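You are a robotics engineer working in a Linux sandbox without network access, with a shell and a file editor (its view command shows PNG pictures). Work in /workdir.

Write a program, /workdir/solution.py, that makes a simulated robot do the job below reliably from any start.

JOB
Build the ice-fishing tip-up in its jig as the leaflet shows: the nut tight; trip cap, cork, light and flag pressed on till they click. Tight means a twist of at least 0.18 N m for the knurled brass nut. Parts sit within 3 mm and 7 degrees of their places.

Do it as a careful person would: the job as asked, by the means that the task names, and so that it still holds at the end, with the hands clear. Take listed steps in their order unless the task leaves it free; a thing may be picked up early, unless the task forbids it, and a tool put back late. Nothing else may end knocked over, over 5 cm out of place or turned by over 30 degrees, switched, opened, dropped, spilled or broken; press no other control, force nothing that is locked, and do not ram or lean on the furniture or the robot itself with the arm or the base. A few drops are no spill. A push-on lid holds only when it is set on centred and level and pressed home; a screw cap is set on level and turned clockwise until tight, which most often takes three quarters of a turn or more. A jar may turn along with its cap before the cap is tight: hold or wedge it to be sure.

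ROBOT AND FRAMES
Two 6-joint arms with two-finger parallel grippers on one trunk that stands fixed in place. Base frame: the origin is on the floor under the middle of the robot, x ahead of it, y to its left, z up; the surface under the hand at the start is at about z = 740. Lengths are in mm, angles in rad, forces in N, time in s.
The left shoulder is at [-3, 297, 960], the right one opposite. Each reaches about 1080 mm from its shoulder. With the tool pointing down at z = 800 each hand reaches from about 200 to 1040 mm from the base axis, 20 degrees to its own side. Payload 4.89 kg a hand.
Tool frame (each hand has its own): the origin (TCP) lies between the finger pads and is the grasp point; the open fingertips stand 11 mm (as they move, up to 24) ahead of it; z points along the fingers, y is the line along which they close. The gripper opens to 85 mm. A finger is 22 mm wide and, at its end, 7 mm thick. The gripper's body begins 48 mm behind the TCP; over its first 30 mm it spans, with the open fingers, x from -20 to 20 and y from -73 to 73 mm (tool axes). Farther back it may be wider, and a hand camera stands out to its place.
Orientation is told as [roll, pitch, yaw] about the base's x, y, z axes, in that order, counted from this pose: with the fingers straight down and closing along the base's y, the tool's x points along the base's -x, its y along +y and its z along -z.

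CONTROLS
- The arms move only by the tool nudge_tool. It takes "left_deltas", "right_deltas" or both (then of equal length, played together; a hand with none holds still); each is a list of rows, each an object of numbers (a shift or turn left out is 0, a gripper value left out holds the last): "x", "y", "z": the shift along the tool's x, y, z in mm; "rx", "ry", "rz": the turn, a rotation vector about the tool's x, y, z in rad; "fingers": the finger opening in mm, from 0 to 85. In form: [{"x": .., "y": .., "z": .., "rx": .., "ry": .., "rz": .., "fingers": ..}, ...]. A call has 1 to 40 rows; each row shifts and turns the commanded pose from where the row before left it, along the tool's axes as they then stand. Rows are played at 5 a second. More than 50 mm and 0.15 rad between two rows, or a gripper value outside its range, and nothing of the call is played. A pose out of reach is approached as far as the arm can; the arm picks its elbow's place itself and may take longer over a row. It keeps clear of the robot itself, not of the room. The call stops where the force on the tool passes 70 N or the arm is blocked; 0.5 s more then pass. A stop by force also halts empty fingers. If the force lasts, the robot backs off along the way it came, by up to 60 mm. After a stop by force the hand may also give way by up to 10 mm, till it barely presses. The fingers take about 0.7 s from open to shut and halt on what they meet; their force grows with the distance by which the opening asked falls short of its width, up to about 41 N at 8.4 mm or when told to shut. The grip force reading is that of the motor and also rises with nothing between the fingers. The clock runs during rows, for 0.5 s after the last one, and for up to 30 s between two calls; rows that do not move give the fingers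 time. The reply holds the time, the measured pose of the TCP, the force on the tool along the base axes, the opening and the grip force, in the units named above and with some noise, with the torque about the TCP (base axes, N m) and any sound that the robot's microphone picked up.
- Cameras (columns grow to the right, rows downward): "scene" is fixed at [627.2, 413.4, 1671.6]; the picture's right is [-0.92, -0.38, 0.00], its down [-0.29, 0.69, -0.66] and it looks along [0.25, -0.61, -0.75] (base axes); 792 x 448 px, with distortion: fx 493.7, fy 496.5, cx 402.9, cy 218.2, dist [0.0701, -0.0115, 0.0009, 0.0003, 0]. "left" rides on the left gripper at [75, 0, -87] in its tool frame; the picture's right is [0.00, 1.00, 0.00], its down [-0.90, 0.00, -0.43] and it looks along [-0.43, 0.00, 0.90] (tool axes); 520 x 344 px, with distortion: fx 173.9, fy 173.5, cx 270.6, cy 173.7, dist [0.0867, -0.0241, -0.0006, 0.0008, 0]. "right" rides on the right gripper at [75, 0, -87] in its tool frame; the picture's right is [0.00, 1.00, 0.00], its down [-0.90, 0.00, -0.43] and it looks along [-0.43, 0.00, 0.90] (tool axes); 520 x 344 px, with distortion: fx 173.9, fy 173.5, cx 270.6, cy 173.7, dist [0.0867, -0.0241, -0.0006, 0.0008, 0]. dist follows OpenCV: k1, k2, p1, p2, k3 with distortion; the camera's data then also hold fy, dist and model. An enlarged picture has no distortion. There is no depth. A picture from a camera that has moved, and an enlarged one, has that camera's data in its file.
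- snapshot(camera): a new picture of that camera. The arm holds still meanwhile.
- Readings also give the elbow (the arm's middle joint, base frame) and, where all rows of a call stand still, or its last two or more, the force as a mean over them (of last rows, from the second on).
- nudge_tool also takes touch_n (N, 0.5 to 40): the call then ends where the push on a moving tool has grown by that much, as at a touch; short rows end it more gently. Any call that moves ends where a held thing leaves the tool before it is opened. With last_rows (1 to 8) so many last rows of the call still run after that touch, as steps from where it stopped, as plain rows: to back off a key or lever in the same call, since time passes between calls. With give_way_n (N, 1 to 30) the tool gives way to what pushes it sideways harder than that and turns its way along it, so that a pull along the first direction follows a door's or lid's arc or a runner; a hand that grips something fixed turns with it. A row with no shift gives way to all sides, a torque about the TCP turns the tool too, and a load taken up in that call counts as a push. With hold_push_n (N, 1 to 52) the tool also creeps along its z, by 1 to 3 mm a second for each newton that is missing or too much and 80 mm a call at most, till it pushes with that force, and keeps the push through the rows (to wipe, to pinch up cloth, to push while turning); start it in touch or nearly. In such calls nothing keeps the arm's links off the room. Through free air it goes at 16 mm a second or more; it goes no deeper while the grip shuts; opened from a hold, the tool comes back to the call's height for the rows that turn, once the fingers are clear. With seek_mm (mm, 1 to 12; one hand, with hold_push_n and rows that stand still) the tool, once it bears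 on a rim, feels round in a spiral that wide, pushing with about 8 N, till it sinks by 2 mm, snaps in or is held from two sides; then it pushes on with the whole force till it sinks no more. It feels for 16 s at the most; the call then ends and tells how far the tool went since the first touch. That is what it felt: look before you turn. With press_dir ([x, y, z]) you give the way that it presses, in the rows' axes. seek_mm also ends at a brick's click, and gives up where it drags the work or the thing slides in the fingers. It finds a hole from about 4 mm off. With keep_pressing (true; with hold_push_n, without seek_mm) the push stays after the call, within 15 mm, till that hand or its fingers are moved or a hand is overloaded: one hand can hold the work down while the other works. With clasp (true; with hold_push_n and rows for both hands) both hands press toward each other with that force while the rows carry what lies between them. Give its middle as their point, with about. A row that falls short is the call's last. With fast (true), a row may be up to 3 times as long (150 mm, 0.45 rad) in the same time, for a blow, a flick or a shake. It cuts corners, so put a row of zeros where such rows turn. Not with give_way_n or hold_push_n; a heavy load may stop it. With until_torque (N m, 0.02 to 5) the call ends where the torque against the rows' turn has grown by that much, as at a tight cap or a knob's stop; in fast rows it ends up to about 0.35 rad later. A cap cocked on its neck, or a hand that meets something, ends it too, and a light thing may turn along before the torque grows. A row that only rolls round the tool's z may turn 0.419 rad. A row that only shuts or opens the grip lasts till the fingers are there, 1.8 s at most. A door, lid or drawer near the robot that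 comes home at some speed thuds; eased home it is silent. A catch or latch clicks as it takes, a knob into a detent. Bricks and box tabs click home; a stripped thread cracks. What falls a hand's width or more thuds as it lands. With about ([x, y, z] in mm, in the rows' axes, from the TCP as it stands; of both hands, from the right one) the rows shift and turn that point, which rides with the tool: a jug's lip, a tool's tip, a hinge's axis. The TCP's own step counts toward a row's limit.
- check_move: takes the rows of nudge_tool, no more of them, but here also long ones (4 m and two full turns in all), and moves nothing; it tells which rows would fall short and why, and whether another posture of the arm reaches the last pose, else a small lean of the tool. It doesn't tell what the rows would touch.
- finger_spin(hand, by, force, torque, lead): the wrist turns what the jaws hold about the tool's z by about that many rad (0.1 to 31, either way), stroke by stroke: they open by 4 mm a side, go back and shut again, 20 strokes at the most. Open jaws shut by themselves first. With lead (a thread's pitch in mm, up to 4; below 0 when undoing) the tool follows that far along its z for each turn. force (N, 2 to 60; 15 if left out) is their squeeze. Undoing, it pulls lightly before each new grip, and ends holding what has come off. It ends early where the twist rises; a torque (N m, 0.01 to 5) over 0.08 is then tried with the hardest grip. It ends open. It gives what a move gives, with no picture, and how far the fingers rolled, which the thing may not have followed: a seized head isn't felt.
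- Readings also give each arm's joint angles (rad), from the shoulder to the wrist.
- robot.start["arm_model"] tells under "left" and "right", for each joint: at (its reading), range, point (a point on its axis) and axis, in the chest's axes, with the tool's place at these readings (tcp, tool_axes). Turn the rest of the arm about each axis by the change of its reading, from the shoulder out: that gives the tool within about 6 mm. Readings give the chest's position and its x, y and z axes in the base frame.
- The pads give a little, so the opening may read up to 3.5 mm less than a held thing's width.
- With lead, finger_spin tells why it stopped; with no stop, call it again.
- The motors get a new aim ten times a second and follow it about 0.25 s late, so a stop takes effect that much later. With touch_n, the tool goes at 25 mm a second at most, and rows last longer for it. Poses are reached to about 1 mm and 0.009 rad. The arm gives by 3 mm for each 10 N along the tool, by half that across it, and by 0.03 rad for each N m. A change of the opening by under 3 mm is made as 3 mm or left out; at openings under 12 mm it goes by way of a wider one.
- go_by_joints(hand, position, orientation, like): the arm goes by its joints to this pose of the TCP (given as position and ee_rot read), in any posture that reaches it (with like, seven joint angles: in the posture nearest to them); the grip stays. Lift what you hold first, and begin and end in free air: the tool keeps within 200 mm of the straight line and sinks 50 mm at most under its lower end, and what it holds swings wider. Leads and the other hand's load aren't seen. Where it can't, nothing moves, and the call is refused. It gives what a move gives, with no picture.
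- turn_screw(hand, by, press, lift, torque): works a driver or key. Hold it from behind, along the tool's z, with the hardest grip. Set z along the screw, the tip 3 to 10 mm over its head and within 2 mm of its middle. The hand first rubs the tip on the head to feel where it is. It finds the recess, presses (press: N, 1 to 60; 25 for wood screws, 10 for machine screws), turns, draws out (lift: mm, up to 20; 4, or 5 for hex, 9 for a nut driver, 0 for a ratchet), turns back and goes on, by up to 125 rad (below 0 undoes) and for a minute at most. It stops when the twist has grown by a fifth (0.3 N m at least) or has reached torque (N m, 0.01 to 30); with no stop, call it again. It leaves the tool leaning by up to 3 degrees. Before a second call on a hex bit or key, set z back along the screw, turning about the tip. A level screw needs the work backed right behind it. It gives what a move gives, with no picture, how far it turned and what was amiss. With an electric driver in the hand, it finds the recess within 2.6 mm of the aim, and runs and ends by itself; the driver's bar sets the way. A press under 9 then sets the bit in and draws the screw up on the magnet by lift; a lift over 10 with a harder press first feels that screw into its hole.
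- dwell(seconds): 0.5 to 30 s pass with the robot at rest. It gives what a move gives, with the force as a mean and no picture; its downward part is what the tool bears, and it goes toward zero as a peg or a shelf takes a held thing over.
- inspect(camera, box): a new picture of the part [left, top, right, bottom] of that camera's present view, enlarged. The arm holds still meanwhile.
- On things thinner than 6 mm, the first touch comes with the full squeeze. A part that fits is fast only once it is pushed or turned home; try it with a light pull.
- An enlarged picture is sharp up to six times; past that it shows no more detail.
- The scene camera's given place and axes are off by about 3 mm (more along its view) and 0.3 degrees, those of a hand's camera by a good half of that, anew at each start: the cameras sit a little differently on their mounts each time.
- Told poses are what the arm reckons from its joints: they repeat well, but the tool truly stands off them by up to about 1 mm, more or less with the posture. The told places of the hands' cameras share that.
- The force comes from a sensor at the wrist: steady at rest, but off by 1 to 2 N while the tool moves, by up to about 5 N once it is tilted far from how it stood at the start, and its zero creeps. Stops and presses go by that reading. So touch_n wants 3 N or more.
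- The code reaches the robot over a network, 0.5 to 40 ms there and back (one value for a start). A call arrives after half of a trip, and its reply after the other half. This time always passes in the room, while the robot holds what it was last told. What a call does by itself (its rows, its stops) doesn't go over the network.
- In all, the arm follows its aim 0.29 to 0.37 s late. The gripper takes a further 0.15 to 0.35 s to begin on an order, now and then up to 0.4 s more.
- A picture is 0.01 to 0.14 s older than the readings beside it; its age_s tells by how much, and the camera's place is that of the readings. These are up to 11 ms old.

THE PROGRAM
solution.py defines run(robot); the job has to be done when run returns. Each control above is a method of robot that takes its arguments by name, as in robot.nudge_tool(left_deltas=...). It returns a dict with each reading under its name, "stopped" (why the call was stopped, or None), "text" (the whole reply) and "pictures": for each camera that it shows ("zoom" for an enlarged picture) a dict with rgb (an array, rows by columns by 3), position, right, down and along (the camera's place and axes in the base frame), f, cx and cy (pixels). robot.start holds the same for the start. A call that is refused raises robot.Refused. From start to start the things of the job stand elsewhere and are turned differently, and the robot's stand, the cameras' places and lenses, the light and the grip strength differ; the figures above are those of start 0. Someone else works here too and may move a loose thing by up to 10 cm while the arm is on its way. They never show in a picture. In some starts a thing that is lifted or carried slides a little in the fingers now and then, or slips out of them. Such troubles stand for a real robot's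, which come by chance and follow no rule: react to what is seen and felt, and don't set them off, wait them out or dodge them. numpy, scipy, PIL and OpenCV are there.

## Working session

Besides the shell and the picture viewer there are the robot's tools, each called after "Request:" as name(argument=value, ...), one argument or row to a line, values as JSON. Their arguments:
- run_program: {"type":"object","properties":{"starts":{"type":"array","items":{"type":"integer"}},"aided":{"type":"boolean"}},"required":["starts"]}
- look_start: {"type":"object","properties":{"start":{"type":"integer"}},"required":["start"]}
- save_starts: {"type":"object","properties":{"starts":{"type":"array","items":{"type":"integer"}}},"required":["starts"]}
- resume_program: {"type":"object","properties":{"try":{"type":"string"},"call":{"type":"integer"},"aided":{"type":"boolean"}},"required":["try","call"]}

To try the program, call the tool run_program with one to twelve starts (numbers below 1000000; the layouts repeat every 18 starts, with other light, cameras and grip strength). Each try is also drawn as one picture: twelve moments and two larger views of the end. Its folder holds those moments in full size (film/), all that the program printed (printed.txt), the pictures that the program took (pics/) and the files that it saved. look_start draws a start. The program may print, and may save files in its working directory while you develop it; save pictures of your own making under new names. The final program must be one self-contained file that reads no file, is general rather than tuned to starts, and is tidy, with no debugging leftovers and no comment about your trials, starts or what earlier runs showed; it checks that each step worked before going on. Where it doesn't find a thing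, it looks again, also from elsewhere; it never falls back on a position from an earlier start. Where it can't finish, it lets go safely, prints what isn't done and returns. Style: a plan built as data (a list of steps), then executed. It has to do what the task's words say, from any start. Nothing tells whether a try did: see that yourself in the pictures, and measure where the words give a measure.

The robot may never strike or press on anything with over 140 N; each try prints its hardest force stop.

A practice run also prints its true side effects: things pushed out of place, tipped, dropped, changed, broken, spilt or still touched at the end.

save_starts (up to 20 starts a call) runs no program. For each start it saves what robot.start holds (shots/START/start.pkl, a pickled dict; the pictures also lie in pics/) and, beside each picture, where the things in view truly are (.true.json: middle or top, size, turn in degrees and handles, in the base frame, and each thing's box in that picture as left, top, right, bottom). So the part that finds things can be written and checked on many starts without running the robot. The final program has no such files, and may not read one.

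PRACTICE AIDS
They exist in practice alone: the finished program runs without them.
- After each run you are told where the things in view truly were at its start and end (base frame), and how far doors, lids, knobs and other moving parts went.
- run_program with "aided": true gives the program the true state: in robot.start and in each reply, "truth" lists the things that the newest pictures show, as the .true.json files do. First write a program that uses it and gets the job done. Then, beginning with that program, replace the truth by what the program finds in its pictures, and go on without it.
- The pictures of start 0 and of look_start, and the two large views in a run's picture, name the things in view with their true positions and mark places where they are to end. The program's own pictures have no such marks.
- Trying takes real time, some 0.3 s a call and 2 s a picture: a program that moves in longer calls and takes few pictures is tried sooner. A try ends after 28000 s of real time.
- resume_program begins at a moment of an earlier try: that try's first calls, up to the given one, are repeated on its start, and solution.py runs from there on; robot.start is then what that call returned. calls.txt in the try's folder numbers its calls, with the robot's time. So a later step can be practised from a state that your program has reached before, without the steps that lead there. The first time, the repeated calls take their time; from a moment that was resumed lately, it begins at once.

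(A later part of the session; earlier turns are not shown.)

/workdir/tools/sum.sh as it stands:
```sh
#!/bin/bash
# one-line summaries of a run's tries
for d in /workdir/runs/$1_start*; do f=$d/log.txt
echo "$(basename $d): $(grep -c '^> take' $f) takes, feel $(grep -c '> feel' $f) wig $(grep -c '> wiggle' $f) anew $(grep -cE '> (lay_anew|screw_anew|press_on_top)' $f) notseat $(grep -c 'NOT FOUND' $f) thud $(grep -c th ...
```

Request:
run_program(
  starts=[0,2,3,4,6,7,10,14],
  aided=true,
)

```text
start 0: the program ran to its end; ended at 1758 s after 926 calls; force stops 0; side effects: none; picture: runs/015_start0/film.png
truly, at the start (base frame, mm): spool shaft middle [910.0, -460.0, 824.0], turned -90.0 degrees; line spool middle [983.0, -267.0, 758.0], turned -64.0 degrees; red drag washer middle [870.0, 10.0, 756.0], turned -90.0 degrees; black guide tube middle [778.0, -403.0, 758.0], turned -75.0 degrees; pale cross stick middle [664.0, -103.0, 750.0], turned 100.0 degrees; orange flag stick middle [798.0, -26.0, 750.0], turned 76.0 degrees; steel top washer middle [870.0, 65.0, 756.0], turned -90.0 degrees; knurled brass nut middle [976.0, -386.0, 747.0], turned -80.0 degrees; black trip cap middle [956.0, -677.0, 749.0], turned 109.0 degrees; red signal flag middle [886.0, -724.0, 746.0], turned -23.0 degrees; green strike light middle [672.0, -324.0, 749.0], turned -155.0 degrees; hook cork middle [755.0, -338.0, 749.0], turned 11.0 degrees
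truly, at the end (base frame, mm): spool shaft middle [891.0, -235.0, 825.0], turned -93.0 degrees; line spool middle [891.0, -235.0, 793.0], turned -132.0 degrees; red drag washer middle [890.0, -235.0, 813.0], turned -105.0 degrees; black guide tube middle [891.0, -235.0, 833.0], turned -79.0 degrees; pale cross stick middle [891.0, -235.0, 861.0], turned 90.0 degrees; orange flag stick middle [891.0, -235.0, 861.0], turned -180.0 degrees; steel top washer middle [891.0, -235.0, 873.0], turned -180.0 degrees; knurled brass nut middle [891.0, -235.0, 882.0], turned -139.0 degrees; black trip cap middle [891.0, -235.0, 904.0], turned -180.0 degrees; red signal flag middle [886.0, -724.0, 746.0], turned -23.0 degrees; green strike light middle [996.0, -235.0, 880.0], turned 153.0 degrees; hook cork middle [953.0, -235.0, 875.0], turned -84.0 degrees
Setback: the red signal flag isn't found.
Setback: the red signal flag isn't found.
Setback: the red signal flag isn't found.
Setback: the red signal flag isn't found.
Setback: the red signal flag isn't found.
Setback: the red signal flag isn't found.
Setback: the red signal flag isn't found.
Setback: the red signal flag isn't found.
Giving up: the red signal flag can't be put in place.
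Not done: red signal flag.

start 2: the program ran to its end; ended at 983 s after 415 calls; force stops 0; side effects: none; picture: runs/015_start2/film.png
truly, at the start (base frame, mm): spool shaft middle [910.0, -460.0, 824.0], turned -90.0 degrees; line spool middle [667.0, -564.0, 758.0], turned 9.0 degrees; red drag washer middle [870.0, 10.0, 756.0], turned -90.0 degrees; black guide tube middle [783.0, -583.0, 758.0], turned 165.0 degrees; pale cross stick middle [961.0, -50.0, 750.0], turned -84.0 degrees; orange flag stick middle [772.0, 4.0, 750.0], turned 89.0 degrees; steel top washer middle [870.0, 65.0, 756.0], turned -90.0 degrees; knurled brass nut middle [772.0, -318.0, 747.0], turned -90.0 degrees; black trip cap middle [950.0, -400.0, 749.0], turned 161.0 degrees; red signal flag middle [774.0, -419.0, 746.0], turned -116.0 degrees; green strike light middle [745.0, -544.0, 749.0], turned -179.0 degrees; hook cork middle [958.0, -283.0, 749.0], turned 24.0 degrees
truly, at the end (base frame, mm): spool shaft middle [890.0, -235.0, 825.0], turned -93.0 degrees; line spool middle [890.0, -235.0, 793.0], turned 154.0 degrees; red drag washer middle [890.0, -235.0, 813.0], turned -93.0 degrees; black guide tube middle [889.0, -234.0, 833.0], turned -169.0 degrees; pale cross stick middle [889.0, -235.0, 861.0], turned 90.0 degrees; orange flag stick middle [889.0, -235.0, 861.0], turned -180.0 degrees; steel top washer middle [889.0, -235.0, 873.0], turned 178.0 degrees; knurled brass nut middle [889.0, -235.0, 882.0], turned -159.0 degrees; black trip cap middle [889.0, -235.0, 904.0], turned -176.0 degrees; red signal flag middle [764.0, -236.0, 920.0], turned -177.0 degrees; green strike light middle [994.0, -235.0, 882.0], turned -150.0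 degrees; hook cork middle [951.0, -235.0, 875.0], turned -117.0 degrees
The tip-up is built.

start 3: the program ran to its end; ended at 1117 s after 474 calls; force stops 0; side effects: none; picture: runs/015_start3/film.png
truly, at the start (base frame, mm): spool shaft middle [910.0, -460.0, 824.0], turned -90.0 degrees; line spool middle [706.0, -604.0, 758.0], turned 113.0 degrees; red drag washer middle [870.0, 10.0, 756.0], turned -90.0 degrees; black guide tube middle [728.0, -181.0, 758.0], turned -142.0 degrees; pale cross stick middle [683.0, 133.0, 750.0], turned 66.0 degrees; orange flag stick middle [783.0, 23.0, 750.0], turned -93.0 degrees; steel top washer middle [869.0, 56.0, 756.0], turned -90.0 degrees; knurled brass nut middle [845.0, -442.0, 747.0], turned -146.0 degrees; black trip cap middle [795.0, -246.0, 749.0], turned -175.0 degrees; red signal flag middle [980.0, -663.0, 746.0], turned -21.0 degrees; green strike light middle [866.0, -626.0, 749.0], turned 66.0 degrees; hook cork middle [643.0, -307.0, 749.0], turned 168.0 degrees
truly, at the end (base frame, mm): spool shaft middle [890.0, -235.0, 825.0], turned -93.0 degrees; line spool middle [890.0, -235.0, 793.0], turned 27.0 degrees; red drag washer middle [890.0, -235.0, 813.0], turned -93.0 degrees; black guide tube middle [890.0, -234.0, 833.0], turned -145.0 degrees; pale cross stick middle [890.0, -235.0, 861.0], turned 90.0 degrees; orange flag stick middle [890.0, -235.0, 861.0], turned -180.0 degrees; steel top washer middle [890.0, -235.0, 873.0], turned -165.0 degrees; knurled brass nut middle [889.0, -235.0, 882.0], turned -152.0 degrees; black trip cap middle [889.0, -235.0, 904.0], turned -180.0 degrees; red signal flag middle [765.0, -236.0, 920.0], turned -178.0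 degrees; green strike light middle [994.0, -235.0, 882.0], turned -152.0 degrees; hook cork middle [952.0, -235.0, 875.0], turned 153.0 degrees
Setback: the spool shaft wasn't grasped.
Setback: the line spool has moved.
Setback: the black trip cap wasn't grasped.
Setback: the black trip cap wasn't grasped.
The tip-up is built.

start 4: the program ran to its end; ended at 1149 s after 496 calls; force stops 0; side effects: none; picture: runs/015_start4/film.png
truly, at the start (base frame, mm): spool shaft middle [910.0, -510.0, 824.0], turned -90.0 degrees; line spool middle [779.0, -445.0, 758.0], turned -78.0 degrees; red drag washer middle [870.0, -40.0, 756.0], turned -90.0 degrees; black guide tube middle [808.0, -542.0, 758.0], turned -161.0 degrees; pale cross stick middle [662.0, -73.0, 750.0], turned -100.0 degrees; orange flag stick middle [814.0, -3.0, 750.0], turned -92.0 degrees; steel top washer middle [870.0, 15.0, 756.0], turned -90.0 degrees; knurled brass nut middle [984.0, -400.0, 747.0], turned -24.0 degrees; black trip cap middle [652.0, -591.0, 749.0], turned 53.0 degrees; red signal flag middle [735.0, -612.0, 746.0], turned 67.0 degrees; green strike light middle [790.0, -343.0, 749.0], turned 93.0 degrees; hook cork middle [725.0, -297.0, 749.0], turned 32.0 degrees
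truly, at the end (base frame, mm): spool shaft middle [890.0, -285.0, 825.0], turned -93.0 degrees; line spool middle [890.0, -285.0, 793.0], turned 100.0 degrees; red drag washer middle [890.0, -285.0, 813.0], turned -93.0 degrees; black guide tube middle [890.0, -285.0, 833.0], turned -133.0 degrees; pale cross stick middle [890.0, -286.0, 861.0], turned -90.0 degrees; orange flag stick middle [890.0, -285.0, 861.0], turned -180.0 degrees; steel top washer middle [890.0, -285.0, 873.0], turned -154.0 degrees; knurled brass nut middle [890.0, -285.0, 882.0], turned 107.0 degrees; black trip cap middle [890.0, -285.0, 904.0], turned -65.0 degrees; red signal flag middle [765.0, -286.0, 921.0], turned -179.0 degrees; green strike light middle [995.0, -285.0, 881.0], turned -153.0 degrees; hook cork middle [952.0, -285.0, 875.0], turned -159.0 degrees
Setback: the line spool has slipped out.
Setback: the knurled brass nut has slipped out.
Setback: the black trip cap has slipped out.
The tip-up is built.

start 6: the program ran to its end; ended at 1533 s after 585 calls; force stops 0; side effects: none; picture: runs/015_start6/film.png
truly, at the start (base frame, mm): spool shaft middle [910.0, -460.0, 824.0], turned -90.0 degrees; line spool middle [977.0, -455.0, 758.0], turned 70.0 degrees; red drag washer middle [870.0, 10.0, 756.0], turned -90.0 degrees; black guide tube middle [644.0, -475.0, 758.0], turned -150.0 degrees; pale cross stick middle [868.0, -81.0, 750.0], turned -174.0 degrees; orange flag stick middle [765.0, 88.0, 750.0], turned 108.0 degrees; steel top washer middle [870.0, 65.0, 756.0], turned -90.0 degrees; knurled brass nut middle [984.0, -641.0, 747.0], turned 33.0 degrees; black trip cap middle [783.0, -296.0, 749.0], turned -167.0 degrees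; red signal flag middle [953.0, -671.0, 746.0], turned -160.0 degrees; green strike light middle [799.0, -678.0, 749.0], turned -50.0 degrees; hook cork middle [872.0, -299.0, 754.0], turned -178.0 degrees
truly, at the end (base frame, mm): spool shaft middle [890.0, -235.0, 825.0], turned -93.0 degrees; line spool middle [890.0, -235.0, 793.0], turned 67.0 degrees; red drag washer middle [890.0, -235.0, 813.0], turned 175.0 degrees; black guide tube middle [890.0, -235.0, 833.0], turned -124.0 degrees; pale cross stick middle [890.0, -235.0, 861.0], turned -90.0 degrees; orange flag stick middle [890.0, -235.0, 861.0], turned 180.0 degrees; steel top washer middle [890.0, -235.0, 873.0], turned -164.0 degrees; knurled brass nut middle [890.0, -235.0, 882.0], turned -33.0 degrees; black trip cap middle [890.0, -235.0, 904.0], turned 179.0 degrees; red signal flag middle [765.0, -234.0, 921.0], turned -180.0 degrees; green strike light middle [995.0, -236.0, 881.0], turned -155.0 degrees; hook cork middle [952.0, -235.0, 875.0], turned -80.0 degrees
Setback: the pale cross stick wasn't grasped.
Setback: there is no way to take the knurled brass nut.
Setback: there is no way to take the knurled brass nut.
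Setback: there is no way to take the knurled brass nut.
Setback: there is no way to take the knurled brass nut.
The tip-up is built.

start 7: the program ran to its end; ended at 1195 s after 489 calls; force stops 0; side effects: none; picture: runs/015_start7/film.png
truly, at the start (base frame, mm): spool shaft middle [969.0, -318.0, 824.0], turned -45.0 degrees; line spool middle [879.0, -131.0, 758.0], turned -12.0 degrees; red drag washer middle [608.0, -14.0, 756.0], turned -45.0 degrees; black guide tube middle [611.0, -325.0, 758.0], turned -37.0 degrees; pale cross stick middle [440.0, -21.0, 750.0], turned -51.0 degrees; orange flag stick middle [679.0, -160.0, 750.0], turned -81.0 degrees; steel top washer middle [579.0, 14.0, 756.0], turned -43.0 degrees; knurled brass nut middle [1009.0, -456.0, 747.0], turned 48.0 degrees; red signal flag middle [896.0, -503.0, 746.0], turned 112.0 degrees; green strike light middle [1078.0, -483.0, 749.0], turned -107.0 degrees; hook cork middle [856.0, -357.0, 749.0], turned -166.0 degrees; tip-up leaflet middle [756.0, 157.0, 873.0], turned -47.0 degrees
truly, at the end (base frame, mm): line spool middle [795.0, -174.0, 793.0], turned 61.0 degrees; red drag washer middle [796.0, -174.0, 813.0], turned 13.0 degrees; black guide tube middle [795.0, -174.0, 833.0], turned -25.0 degrees; pale cross stick middle [796.0, -174.0, 861.0], turned -45.0 degrees; orange flag stick middle [796.0, -174.0, 861.0], turned -135.0 degrees; steel top washer middle [795.0, -174.0, 873.0], turned 19.0 degrees; knurled brass nut middle [795.0, -174.0, 882.0], turned 18.0 degrees; black trip cap middle [795.0, -174.0, 904.0], turned 45.0 degrees; red signal flag middle [708.0, -262.0, 921.0], turned -135.0 degrees; green strike light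 middle [869.0, -99.0, 881.0], turned 125.0 degrees; hook cork middle [839.0, -130.0, 875.0], turned 131.0 degrees
Setback: the line spool wasn't grasped.
The tip-up is built.

start 10: the program ran to its end; ended at 1070 s after 450 calls; force stops 0; side effects: none; picture: runs/015_start10/film.png
truly, at the start (base frame, mm): spool shaft middle [910.0, -460.0, 824.0], turned -90.0 degrees; line spool middle [739.0, -193.0, 758.0], turned -77.0 degrees; red drag washer middle [870.0, 10.0, 756.0], turned -90.0 degrees; black guide tube middle [714.0, -412.0, 758.0], turned -100.0 degrees; pale cross stick middle [673.0, 53.0, 750.0], turned 96.0 degrees; orange flag stick middle [790.0, 139.0, 750.0], turned 95.0 degrees; steel top washer middle [870.0, 65.0, 756.0], turned -90.0 degrees; knurled brass nut middle [758.0, -345.0, 747.0], turned -125.0 degrees; black trip cap middle [814.0, -360.0, 749.0], turned 82.0 degrees; red signal flag middle [1006.0, -545.0, 748.0], turned 92.0 degrees; green strike light middle [791.0, -671.0, 749.0], turned -22.0 degrees; hook cork middle [932.0, -354.0, 749.0], turned -102.0 degrees
truly, at the end (base frame, mm): spool shaft middle [890.0, -235.0, 825.0], turned -93.0 degrees; line spool middle [890.0, -235.0, 793.0], turned 40.0 degrees; red drag washer middle [890.0, -235.0, 813.0], turned -93.0 degrees; black guide tube middle [890.0, -235.0, 833.0], turned -73.0 degrees; pale cross stick middle [890.0, -235.0, 861.0], turned -90.0 degrees; orange flag stick middle [890.0, -235.0, 861.0], turned 180.0 degrees; steel top washer middle [890.0, -235.0, 873.0], turned -180.0 degrees; knurled brass nut middle [890.0, -235.0, 882.0], turned 177.0 degrees; black trip cap middle [890.0, -235.0, 904.0],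 turned 1.0 degrees; red signal flag middle [765.0, -235.0, 921.0], turned -180.0 degrees; green strike light middle [995.0, -235.0, 881.0], turned -152.0 degrees; hook cork middle [952.0, -235.0, 875.0], turned -56.0 degrees
Setback: the hook cork wasn't grasped.
The tip-up is built.

start 14: the program ran to its end; ended at 1465 s after 496 calls; force stops 0; side effects: none; picture: runs/015_start14/film.png
truly, at the start (base frame, mm): spool shaft middle [910.0, -560.0, 824.0], turned -90.0 degrees; line spool middle [811.0, -600.0, 758.0], turned -5.0 degrees; red drag washer middle [870.0, -90.0, 756.0], turned -90.0 degrees; black guide tube middle [650.0, -544.0, 758.0], turned -85.0 degrees; pale cross stick middle [719.0, -113.0, 750.0], turned -120.0 degrees; orange flag stick middle [1030.0, -189.0, 750.0], turned 88.0 degrees; steel top washer middle [870.0, -35.0, 756.0], turned -90.0 degrees; knurled brass nut middle [967.0, -666.0, 747.0], turned -168.0 degrees; black trip cap middle [674.0, -614.0, 749.0], turned -162.0 degrees; red signal flag middle [827.0, -438.0, 748.0], turned 9.0 degrees; green strike light middle [950.0, -557.0, 749.0], turned 57.0 degrees; hook cork middle [843.0, -493.0, 749.0], turned -107.0 degrees
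truly, at the end (base frame, mm): spool shaft middle [890.0, -335.0, 825.0], turned -93.0 degrees; line spool middle [890.0, -335.0, 793.0], turned -67.0 degrees; red drag washer middle [890.0, -335.0, 813.0], turned -95.0 degrees; black guide tube middle [890.0, -335.0, 833.0], turned -58.0 degrees; pale cross stick middle [890.0, -335.0, 861.0], turned 90.0 degrees; orange flag stick middle [890.0, -335.0, 861.0], turned -180.0 degrees; steel top washer middle [890.0, -335.0, 873.0], turned 170.0 degrees; knurled brass nut middle [890.0, -335.0, 882.0], turned 157.0 degrees; black trip cap middle [890.0, -335.0, 904.0], turned 1.0 degrees; red signal flag middle [729.0, -427.0, 747.0], turned -104.0 degrees; green strike light middle [950.0, -557.0, 749.0], turned 57.0 degrees; hook cork middle [952.0, -334.0, 875.0], turned -179.0 degrees
Setback: there is no way to take the green strike light.
Setback: there is no way to take the green strike light.
Setback: there is no way to take the green strike light.
Setback: there is no way to take the green strike light.
Setback: there is no way to take the green strike light.
Setback: there is no way to take the green strike light.
Setback: there is no way to take the green strike light.
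Setback: there is no way to take the green strike light.
Giving up: the green strike light can't be put in place.
Not done: green strike light, red signal flag.
```

```bash
cd /workdir && wc -l src/*.py && ls runs | tail -20 && bash tools/sum.sh 015
```

```text
  275 src/10_geometry.py
  152 src/20_parts.py
   31 src/25_plan.py
  319 src/30_sight.py
  198 src/40_arm.py
  153 src/50_bench.py
  249 src/60_grasp.py
  220 src/70_scout.py
  152 src/80_hand.py
  261 src/90_build.py
 2010 total
010_start43
010_start46
010_start47
010_start48
010_start50
011_start0
012_start0
013_start0
014_start0
014_start1
014_start12
014_start7
015_start0
015_start10
015_start14
015_start2
015_start3
015_start4
015_start6
015_start7
015_start0: 13 takes, feel 0 wig 0 anew 1 notseat 0 thud 0 snaps 14 40 14 [1543s]
015_start10: 16 takes, feel 0 wig 0 anew 0 notseat 0 thud 0 snaps 14 22 14 14 [1070s]
015_start14: 14 takes, feel 0 wig 0 anew 0 notseat 0 thud 0 snaps 14 14 [2333s]
015_start2: 14 takes, feel 0 wig 0 anew 0 notseat 0 thud 0 snaps 14 22 14 22 [1191s]
015_start3: 17 takes, feel 0 wig 0 anew 0 notseat 0 thud 0 snaps 14 14 14 22 [1099s]
015_start4: 18 takes, feel 1 wig 0 anew 1 notseat 0 thud 0 snaps 40 14 14 14 [1211s]
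015_start6: 19 takes, feel 0 wig 1 anew 1 notseat 0 thud 0 snaps 14 40 14 22 [1580s]
015_start7: 17 takes, feel 0 wig 0 anew 0 notseat 0 thud 0 snaps 14 22 14 14 [1227s]
```

```bash
cd /workdir && cat src/10_geometry.py src/20_parts.py
```

```text
import heapq
import itertools
import math
from dataclasses import dataclass, field, replace
from functools import cached_property, lru_cache

import cv2
import numpy as np
from scipy.spatial.transform import Rotation

# ---------------------------------------------------------------------------
# Frames. A pose is a 4 x 4 matrix; lengths are in mm, turns in degrees.
# ---------------------------------------------------------------------------

X, Y, Z = np.eye(3)
FINGERS_DOWN = np.diag([-1.0, 1.0, -1.0, 1.0])


def unit(v):
    return v / np.maximum(np.linalg.norm(v, axis=-1, keepdims=True), 1e-9)


def shift(x=0.0, y=0.0, z=0.0):
    pose = np.eye(4)
    pose[:3, 3] = x, y, z
    return pose


def turn(axis, degrees=1.0):
    pose = np.eye(4)
    pose[:3, :3] = cv2.Rodrigues(np.asarray(axis, float) * math.radians(degrees))[0]
    return pose


def inverse(pose):
    return np.linalg.inv(pose)


def cross(a, b):
    return np.array([a[1] * b[2] - a[2] * b[1], a[2] * b[0] - a[0] * b[2], a[0] * b[1] - a[1] * b[0]])


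def carry(pose, points):
    return np.asarray(points) @ pose[:3, :3].T + pose[:3, 3]


def turn_of(pose):
    """The pose's rotation vector in rad."""
    return Rotation.from_matrix(pose[:3, :3]).as_rotvec()


def heading(v):
    return math.degrees(math.atan2(v[1], v[0]))


def angle_between(a, b):
    return math.degrees(math.acos(np.clip(unit(a) @ unit(b), -1, 1)))


def swing(a, b):
    """The least turn that takes direction a to direction b."""
    return turn(unit(cross(a, b)), angle_between(a, b))


def about(point, rotation):
    return shift(*point) @ rotation @ shift(*-np.asarray(point, float))


def spaced(low, high, step):
    """Middles of equal cells that are about a step long."""
    n = max(1, round((high - low) / step))
    return low + (np.arange(n) + 0.5) * (high - low) / n


def outline_of(points):
    """Convex outline, seen from above and counterclockwise."""
    return cv2.convexHull(np.asarray(points, np.float32)[:, :2].copy())[:, 0].astype(float)


def depth_in(outline, points):
    """How far each point lies inside a convex outline; negative outside."""
    inward = unit(np.roll(outline, -1, axis=0) - outline)[:, ::-1] * (-1, 1)
    return (points[..., :2] @ inward.T - (outline * inward).sum(axis=1)).min(axis=-1)


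def grid_in(outline, step, z):
    sides = [spaced(low, high, step) for low, high in zip(outline.min(axis=0), outline.max(axis=0))]
    points = np.stack(np.meshgrid(*sides, [z]), axis=-1).reshape(-1, 3)
    return points[depth_in(outline, points) > 0]


# ---------------------------------------------------------------------------
# Shapes. One description serves both for seeing a thing and for avoiding it.
# ---------------------------------------------------------------------------

def slab(start, ray, half):
    """Stretch of each ray that lies within +-half, for every coordinate."""
    ray = np.where(np.abs(ray) < 1e-9, 1e-9, ray)
    a, b = (-half - start) / ray, (half - start) / ray
    return np.minimum(a, b), np.maximum(a, b)


def outside(excess):
    """Signed distance from the amounts by which a point exceeds each extent."""
    return np.sqrt(sum(np.maximum(e, 0) ** 2 for e in excess)) + np.minimum(np.maximum.reduce(excess), 0)


class Block:
    """A box given by its ranges in x, y and z."""

    def __init__(self, x, y, z, colour=None, pose=np.eye(4)):
        spans = np.array([(-s / 2, s / 2) if np.isscalar(s) else sorted(s) for s in (x, y, z)], float)
        self.half = (spans[:, 1] - spans[:, 0]) / 2
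        self.pose = pose @ shift(*spans.mean(axis=1))
        self.colour = colour

    def distance(self, p):
        return outside([np.abs(p[..., i]) - self.half[i] for i in range(3)])

    def crossing(self, start, ray, shrink):
        near, far = slab(start, ray, np.maximum(self.half - shrink, 0.05))
        return near.max(axis=1), far.min(axis=1)

    def hull(self):
        return np.array(list(itertools.product((-1, 1), repeat=3))) * self.half

    def creases(self, step):
        for i in range(3):
            along = spaced(-self.half[i], self.half[i], step)
            for corner in self.hull():
                if corner[i] > 0:
                    points = np.tile(corner, (len(along), 1))
                    points[:, i] = along
                    yield points, np.tile(np.eye(3)[i], (len(along), 1))

    def contours(self, eye, step):
        return []

    def faces(self, step):
        for i, side in itertools.product(range(3), (-1, 1)):
            axes = [[side * h] if k == i else spaced(-h, h, step) for k, h in enumerate(self.half)]
            points = np.array(list(itertools.product(*axes)))
            yield points, np.tile(side * np.eye(3)[i], (len(points), 1))


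class Round:
    """A cylinder or cone along z, with diameters at its two ends and maybe a bore."""

    def __init__(self, z, diameter, colour=None, bore=0.0, pose=np.eye(4)):
        self.radii = np.broadcast_to(diameter, 2) / 2
        self.half = (z[1] - z[0]) / 2
        self.pose = pose @ shift(z=z[0] + self.half)
        self.colour, self.bore = colour, bore / 2

    def radius(self, z):
        return np.interp(z, (-self.half, self.half), self.radii)

    @staticmethod
    def circle(radius, z, step):
        a = spaced(0, 2 * math.pi, min(step / radius, 0.8))
        out = np.stack([np.cos(a), np.sin(a), 0 * a], axis=1)
        return out * radius + Z * z, out

    def distance(self, p):
        return outside([np.hypot(p[..., 0], p[..., 1]) - self.radii.max(), np.abs(p[..., 2]) - self.half])

    def crossing(self, start, ray, shrink):
        radius = self.radii.mean() - max(shrink, np.ptp(self.radii) / 2)
        a = np.maximum((ray[:, :2] ** 2).sum(axis=1), 1e-9)
        middle = -(start[:, :2] * ray[:, :2]).sum(axis=1) / a
        square = middle ** 2 - ((start[:, :2] ** 2).sum(axis=1) - radius ** 2) / a
        reach = np.where(square > 0, np.sqrt(np.abs(square)), -1)
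        near, far = slab(start[:, 2], ray[:, 2], max(self.half - shrink, 0.01))
        return np.maximum(near, middle - reach), np.minimum(far, middle + reach)

    def hull(self):
        return np.vstack([self.circle(r, z, 0.3 * r)[0] for r, z in zip(self.radii, (-self.half, self.half))])

    def creases(self, step):
        for radius, z in zip(self.radii, (-self.half, self.half)):
            for r in (radius, self.bore) if self.bore else (radius,):
                points, out = self.circle(r, z, step)
                yield points, np.cross(Z, out)

    def contours(self, eye, step):
        slope = (self.radii[1] - self.radii[0]) / (2 * self.half)
        cosine = (self.radii.mean() + slope * eye[2]) / max(math.hypot(*eye[:2]), 1e-6)
        if abs(cosine) < 1 and self.half > 1:
            z = spaced(-self.half, self.half, step)
            for side in (-1, 1):
                a = math.atan2(eye[1], eye[0]) + side * math.acos(cosine)
                out = np.array([math.cos(a), math.sin(a), 0])
                yield np.outer(self.radius(z), out) + np.outer(z, Z), np.tile(unit(Z + slope * out), (len(z), 1))

    def faces(self, step):
        if self.half > 0.2:
            for z in spaced(-self.half, self.half, step):
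                yield self.circle(self.radius(z), z, step)
        for radius, side in zip(self.radii, (-1, 1)):
            for r in spaced(self.bore, radius, step):
                points, _ = self.circle(r, side * self.half, step)
                yield points, np.tile(side * Z, (len(points), 1))


class Shape:
    """A union of solids; step is the spacing of the points that stand for it."""

    def __init__(self, solids, step):
        self.solids, self.step = solids, step
        self.local = [inverse(s.pose) for s in solids]
        self.hull = np.vstack([carry(s.pose, s.hull()) for s in solids])
        self.middle = (self.hull.min(axis=0) + self.hull.max(axis=0)) / 2
        self.half = np.ptp(self.hull, axis=0) / 2
        self.radius = np.linalg.norm(self.hull - self.middle, axis=1).max()

    def distance(self, points):
        return np.minimum.reduce([s.distance(carry(t, points)) for s, t in zip(self.solids, self.local)])

    def nearest(self, points, far):
        """Distance of the nearest point, or far if that is less."""
        points = points[(np.abs(points - self.middle) < self.half + far).all(axis=1)]
        return min(far, self.distance(points).min()) if len(points) else far

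    def hides(self, points, eye, shrink=0.35):
        """Which points the shape covers for an eye; all in the shape's frame."""
        hidden = np.zeros(len(points), bool)
        rays = eye - points
        share = np.clip(((self.middle - points) * rays).sum(axis=1) / (rays ** 2).sum(axis=1), 0, 1)
        if not (np.linalg.norm(points + share[:, None] * rays - self.middle, axis=1) < self.radius).any():
            return hidden
        for solid, local in zip(self.solids, self.local):
            start = carry(local, points)
            near, far = solid.crossing(start, carry(local, eye) - start, shrink)
            hidden |= np.maximum(near, 1e-3) < np.minimum(far, 1)
        return hidden

    def gather(self, pieces_of):
        """Points, their directions and their solids' numbers, over all solids."""
        pieces = [(carry(s.pose, p), d @ s.pose[:3, :3].T, np.full(len(p), i))
                  for i, s in enumerate(self.solids) for p, d in pieces_of(s, self.local[i])]
        pieces.append((np.empty((0, 3)), np.empty((0, 3)), np.empty(0, int)))
        return [np.concatenate(column) for column in zip(*pieces)]

    @cached_property
    def creases(self):
        return self.gather(lambda s, _: s.creases(self.step / 2))

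    @cached_property
    def skin(self):
        points, normals, owner = self.gather(lambda s, _: s.faces(self.step))
        bare = self.distance(points + 0.3 * normals) > -0.05 - 0.5 * self.taper
        return points[bare], normals[bare], owner[bare]

    @cached_property
    def taper(self):
        return 2 * max([np.ptp(s.radii) for s in self.solids if isinstance(s, Round)], default=0)

    @cached_property
    def cloud(self):
        return np.vstack([self.skin[0], self.creases[0][::2], self.hull])

    def edges(self, eye):
        """Points and tangents of the edges that an eye sees."""
        contours = self.gather(lambda s, local: s.contours(carry(local, eye), self.step / 2))
        points, tangents = (np.vstack([self.creases[i], contours[i]]) for i in (0, 1))
        seen = ~self.hides(points, eye)
        return points[seen], tangents[seen]


def gap(one, other, far):
    """Distance between two (shape, pose) pairs, or far if that is less."""
    (shape, pose), (other_shape, other_pose) = one, other
    relative = inverse(other_pose) @ pose
    far = other_shape.nearest(carry(relative, shape.cloud), far)
    return far if far < 0 else shape.nearest(carry(inverse(relative), other_shape.cloud), far)
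# ---------------------------------------------------------------------------
# The kit. A part's frame has its origin under the part and z up, as it is built in.
# ---------------------------------------------------------------------------

TABLE = 740.0
UPRIGHT, UPSIDE_DOWN, ON_SIDE = np.eye(4), turn(X, 180), turn(Y, 90)


@dataclass(frozen=True, eq=False)
class Rest:
    """A way of lying about: how the thing is tipped, after how many degrees it looks the same, and its support."""
    tipped: np.ndarray
    period: float = 360.0
    lift: float = 0.0


@dataclass(frozen=True, eq=False)
class Grip:
    """Where the pads meet a part. The frame's y is the closing line and its x runs along the part.

    A grip that doesn't build only serves to move the part. With a skew, the pads come at an angle and square it.
    """
    frame: np.ndarray
    width: float
    builds: bool = True
    skew: np.ndarray = None

    def squared(self, pose):
        """The part's pose once the fingers have shut."""
        return pose if self.skew is None else pose @ self.frame @ self.skew @ inverse(self.frame)


@dataclass(frozen=True, eq=False)
class Thing:
    """Rests are in order of likelihood. It looks the same when turned about z by a multiple of period.

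    Let go in one of its leanings, it tips over onto its next side.
    """
    name: str
    shape: Shape
    rests: tuple
    grips: tuple = ()
    period: float = 360.0
    reversible: bool = False
    leanings: tuple = ()

    def likes(self, pose, step=30):
        """The poses in which it would look just as in this one."""
        sides = [UPRIGHT] + [about(self.shape.middle, UPSIDE_DOWN)] * self.reversible
        return [pose @ turn(Z, yaw) @ side for side in sides for yaw in np.arange(0, 360, self.period or step)]

    def laid(self, rest):
        """Its pose in that rest, over the origin of a table's frame."""
        middle = carry(rest.tipped, self.shape.middle)
        return shift(-middle[0], -middle[1], rest.lift - carry(rest.tipped, self.shape.hull)[:, 2].min()) @ rest.tipped


def grips_round(z, diameter, step=15, builds=True, skew=None):
    return tuple(Grip(shift(z=z) @ turn(Z, a) @ turn(Y, -90), diameter, builds, skew) for a in range(0, 180, step))


def moving_grips(*sections):
    """Further grips for a round part that lies on its side, at some (z, diameter) sections."""
    skews = [None] + [turn(Z, angle) for angle in (-40, -25, 25, 40)]
    return sum((grips_round(z, diameter, builds=False, skew=skew) for z, diameter in sections for skew in skews), ())


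def grip_ends(length):
    return (Grip(shift(z=length / 2) @ turn(X, 90), length, builds=False),)


def ring(x, z, diameter, colour=None, bore=0.0):
    return Round((z - 0.05, z + 0.05), diameter, colour, bore, shift(x))


def stick(length, bridge, colour):
    """A stick along x with a half lap; bridge is the height range that is left in the middle."""
    return [Block((11.3, length / 2), 22, (0, 19.6), colour), Block((-11.3, -length / 2), 22, (0, 19.6), colour),
            Block(22.6, 22, bridge, colour), ring(0, bridge[0], 8.6), ring(0, bridge[1], 8.6)]


def stick_grips():
    """Grips for building, for a far reach at a slant, and shallow ones for turning a stick over."""
    places = (-27, 27, -60, 60, -90, 90)
    return (tuple(Grip(shift(x, 0, 10), 22.0, builds=abs(x) < 40) for x in places)
            + tuple(Grip(shift(x, 0, 17), 22.0, False, turn(X, roll)) for x in places for roll in (-21, -13, 13, 21))
            + tuple(Grip(shift(x, 0, 1), 22.0, builds=False) for x in places)
            + tuple(Grip(shift(x, y, 10) @ turn(X, 90), 20.0, builds=False) for x in places for y in (-8, 8)))


def jig_solids():
    solids = [Block(70, 250, (0, 4.3), "wood"), Block(48, 48, (4.3, 28.2), "umber"), Block(16, 16, (28.15, 28.25))]
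    for end in (-1, 1):
        solids.append(Block(40, (end * 98, end * 112), (4.3, 109.6), "wood"))
        solids += [Block((side * 11.5, side * 20), (end * 98, end * 112), (109.6, 120), "umber") for side in (-1, 1)]
    return solids


STICK_RESTS = (Rest(UPRIGHT), Rest(turn(X, 90)), Rest(turn(X, -90)), Rest(UPSIDE_DOWN))
STICK_LEANINGS = tuple(Rest(turn(X, roll)) for roll in (-36, 36, -126, 126))
WASHER_RESTS = (Rest(UPRIGHT, 0, lift=14), Rest(UPRIGHT, 0))
PEG_HOLES = {"green": -105.0, "white": -62.0, "red": 105.0}

JIG = Thing("jig", Shape(jig_solids(), 7), (Rest(UPRIGHT, 180),))
HOLDER = Thing("shaft holder", Shape([Block(200, 40, (0, 23.5), "wood")], 7), (Rest(UPRIGHT, 180),))
RACK = Thing("washer rack", Shape([Block(106, 24, (0, 3.5), "wood"), Block(106, (3, 7), (3.5, 14), "wood"),
                                   Block(106, (-7, -3), (3.5, 14), "wood")], 5), (Rest(UPRIGHT, 180),))
STAND_SHEET = Block(420, 3, (0, 305), "paper", shift(y=-94.5) @ turn(X, -29.1))
STAND = Thing("leaflet stand", Shape([Block(420, 192, (0, 1.5), "paper"), STAND_SHEET], 18), (Rest(UPRIGHT),))
STAND_RIBS = Shape([Block(8, (-80, 0), (0, 200), pose=shift(x, 96) @ turn(X, 28)) for x in (-126, 126)], 12)

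SHAFT = Thing("spool shaft", Shape([
    Block(15, 15, (0, 24), "brass"), Round((24, 28.7), 28, "brass"), Round((28.7, 127), 8, "steel"),
    Round((127, 157.5), 8, "steel"), Round((157.5, 158.5), (8, 6), "steel")], 3.5),
    (Rest(UPRIGHT, 0, lift=5), Rest(turn(Y, 94))), grips_round(140, 8) + grips_round(100, 8) + grips_round(55, 8), 90)
SPOOL = Thing("line spool", Shape([
    Round((0, 2.6), 58, "white", 9), Round((2.6, 19.3), 51.4), Round((19.3, 22), 58, "white"),
    Round((22, 35.7), 24, "white", 9)], 4),
    (Rest(UPRIGHT, 0), Rest(UPSIDE_DOWN, 0), Rest(ON_SIDE)), grips_round(29, 24) + grips_round(13, 58) + grip_ends(36), 0)
RED_WASHER = Thing("red drag washer", Shape([Round((0, 3.8), 28, "red", 9)], 2.5),
                   WASHER_RESTS, grips_round(3.8, 28), 0, reversible=True)
TUBE = Thing("black guide tube", Shape([Round((0, 35.7), 18, "black", 9)], 2.5),
             (Rest(UPRIGHT, 0), Rest(ON_SIDE, 180)), grips_round(26, 18) + grips_round(18, 18) + grip_ends(36), 0,
             reversible=True)
PALE_STICK = Thing("pale cross stick", Shape(stick(270, (0, 9.6), "pale"), 5),
                   STICK_RESTS, stick_grips(), 180, leanings=STICK_LEANINGS)
ORANGE_STICK = Thing("orange flag stick", Shape(
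    stick(250, (10, 19.6), "orange") + [ring(x, 19.65, 20, colour, 6.3) for colour, x in PEG_HOLES.items()], 5),
    STICK_RESTS, stick_grips(), leanings=STICK_LEANINGS)
STEEL_WASHER = Thing("steel top washer", Shape([Round((0, 3.8), 22, "steel", 9)], 2.5),
                     WASHER_RESTS, grips_round(3.8, 22), 0, reversible=True)
NUT = Thing("knurled brass nut", Shape([Round((0, 3.5), 18, "brass", 8), Round((3.5, 13.7), 27.7, "brass", 8)], 2.5),
            (Rest(UPRIGHT, 0), Rest(UPSIDE_DOWN, 0), Rest(ON_SIDE)),
            grips_round(9, 28) + grips_round(4.5, 28, builds=False) + grips_round(12.7, 28, builds=False), 0)
CAP = Thing("black trip cap", Shape([
    Round((0, 17.7), 16, "black"), Round((-34, 34), 3.2, "steel", pose=shift(z=14.4) @ ON_SIDE)], 2.5),
    (Rest(UPRIGHT, 180), Rest(UPSIDE_DOWN, 180), Rest(turn(X, 90))),
    tuple(Grip(shift(z=10) @ turn(Z, a) @ turn(Y, -90), 16.0) for a in (0, -15, 15)) + grip_ends(18)
    + (Grip(shift(z=14.4) @ turn(Z, 90) @ turn(Y, -90), 68.0),
       Grip(shift(z=4) @ turn(Z, 90) @ turn(Y, -90), 16.0, builds=False)), 180)
CORK = Thing("hook cork", Shape([Round((0, 14.2), 5.8, "pale"), Round((14.2, 35.8), (18.2, 20.5), "pale")], 2.5),
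             (Rest(turn(Y, 86)), Rest(UPSIDE_DOWN, 0)),
             grips_round(30, 20) + moving_grips((24, 19.5), (6, 6), (-1, 6)) + grip_ends(36), 0)
LIGHT = Thing("green strike light", Shape([
    Round((0, 13.8), 5.7, "black"), Round((13.8, 32), 17.7, "black"), Round((32, 44), 16, "green"),
    Round((44, 49), (16, 8), "green")], 2.5), (Rest(turn(Y, 91)),),
    grips_round(30, 18) + moving_grips((28, 18), (19, 18), (39, 16), (6, 6), (-1, 6)) + grip_ends(49), 0)
FLAG = Thing("red signal flag", Shape([
    Round((0, 13.5), 5.7, "steel"), Round((13.5, 35.3), 20.6, "red"), Round((35.3, 113), 4.2, "white"),
    Round((113, 127.5), 12, "red"), Block((2, 50), 1, (65, 105), "red")], 3),
    (Rest(turn(Y, 92) @ turn(Z, 80)), Rest(turn(Y, 92) @ turn(Z, -80))),
    grips_round(30, 21, step=5) + moving_grips((24, 21), (6, 6), (120, 12)))
```

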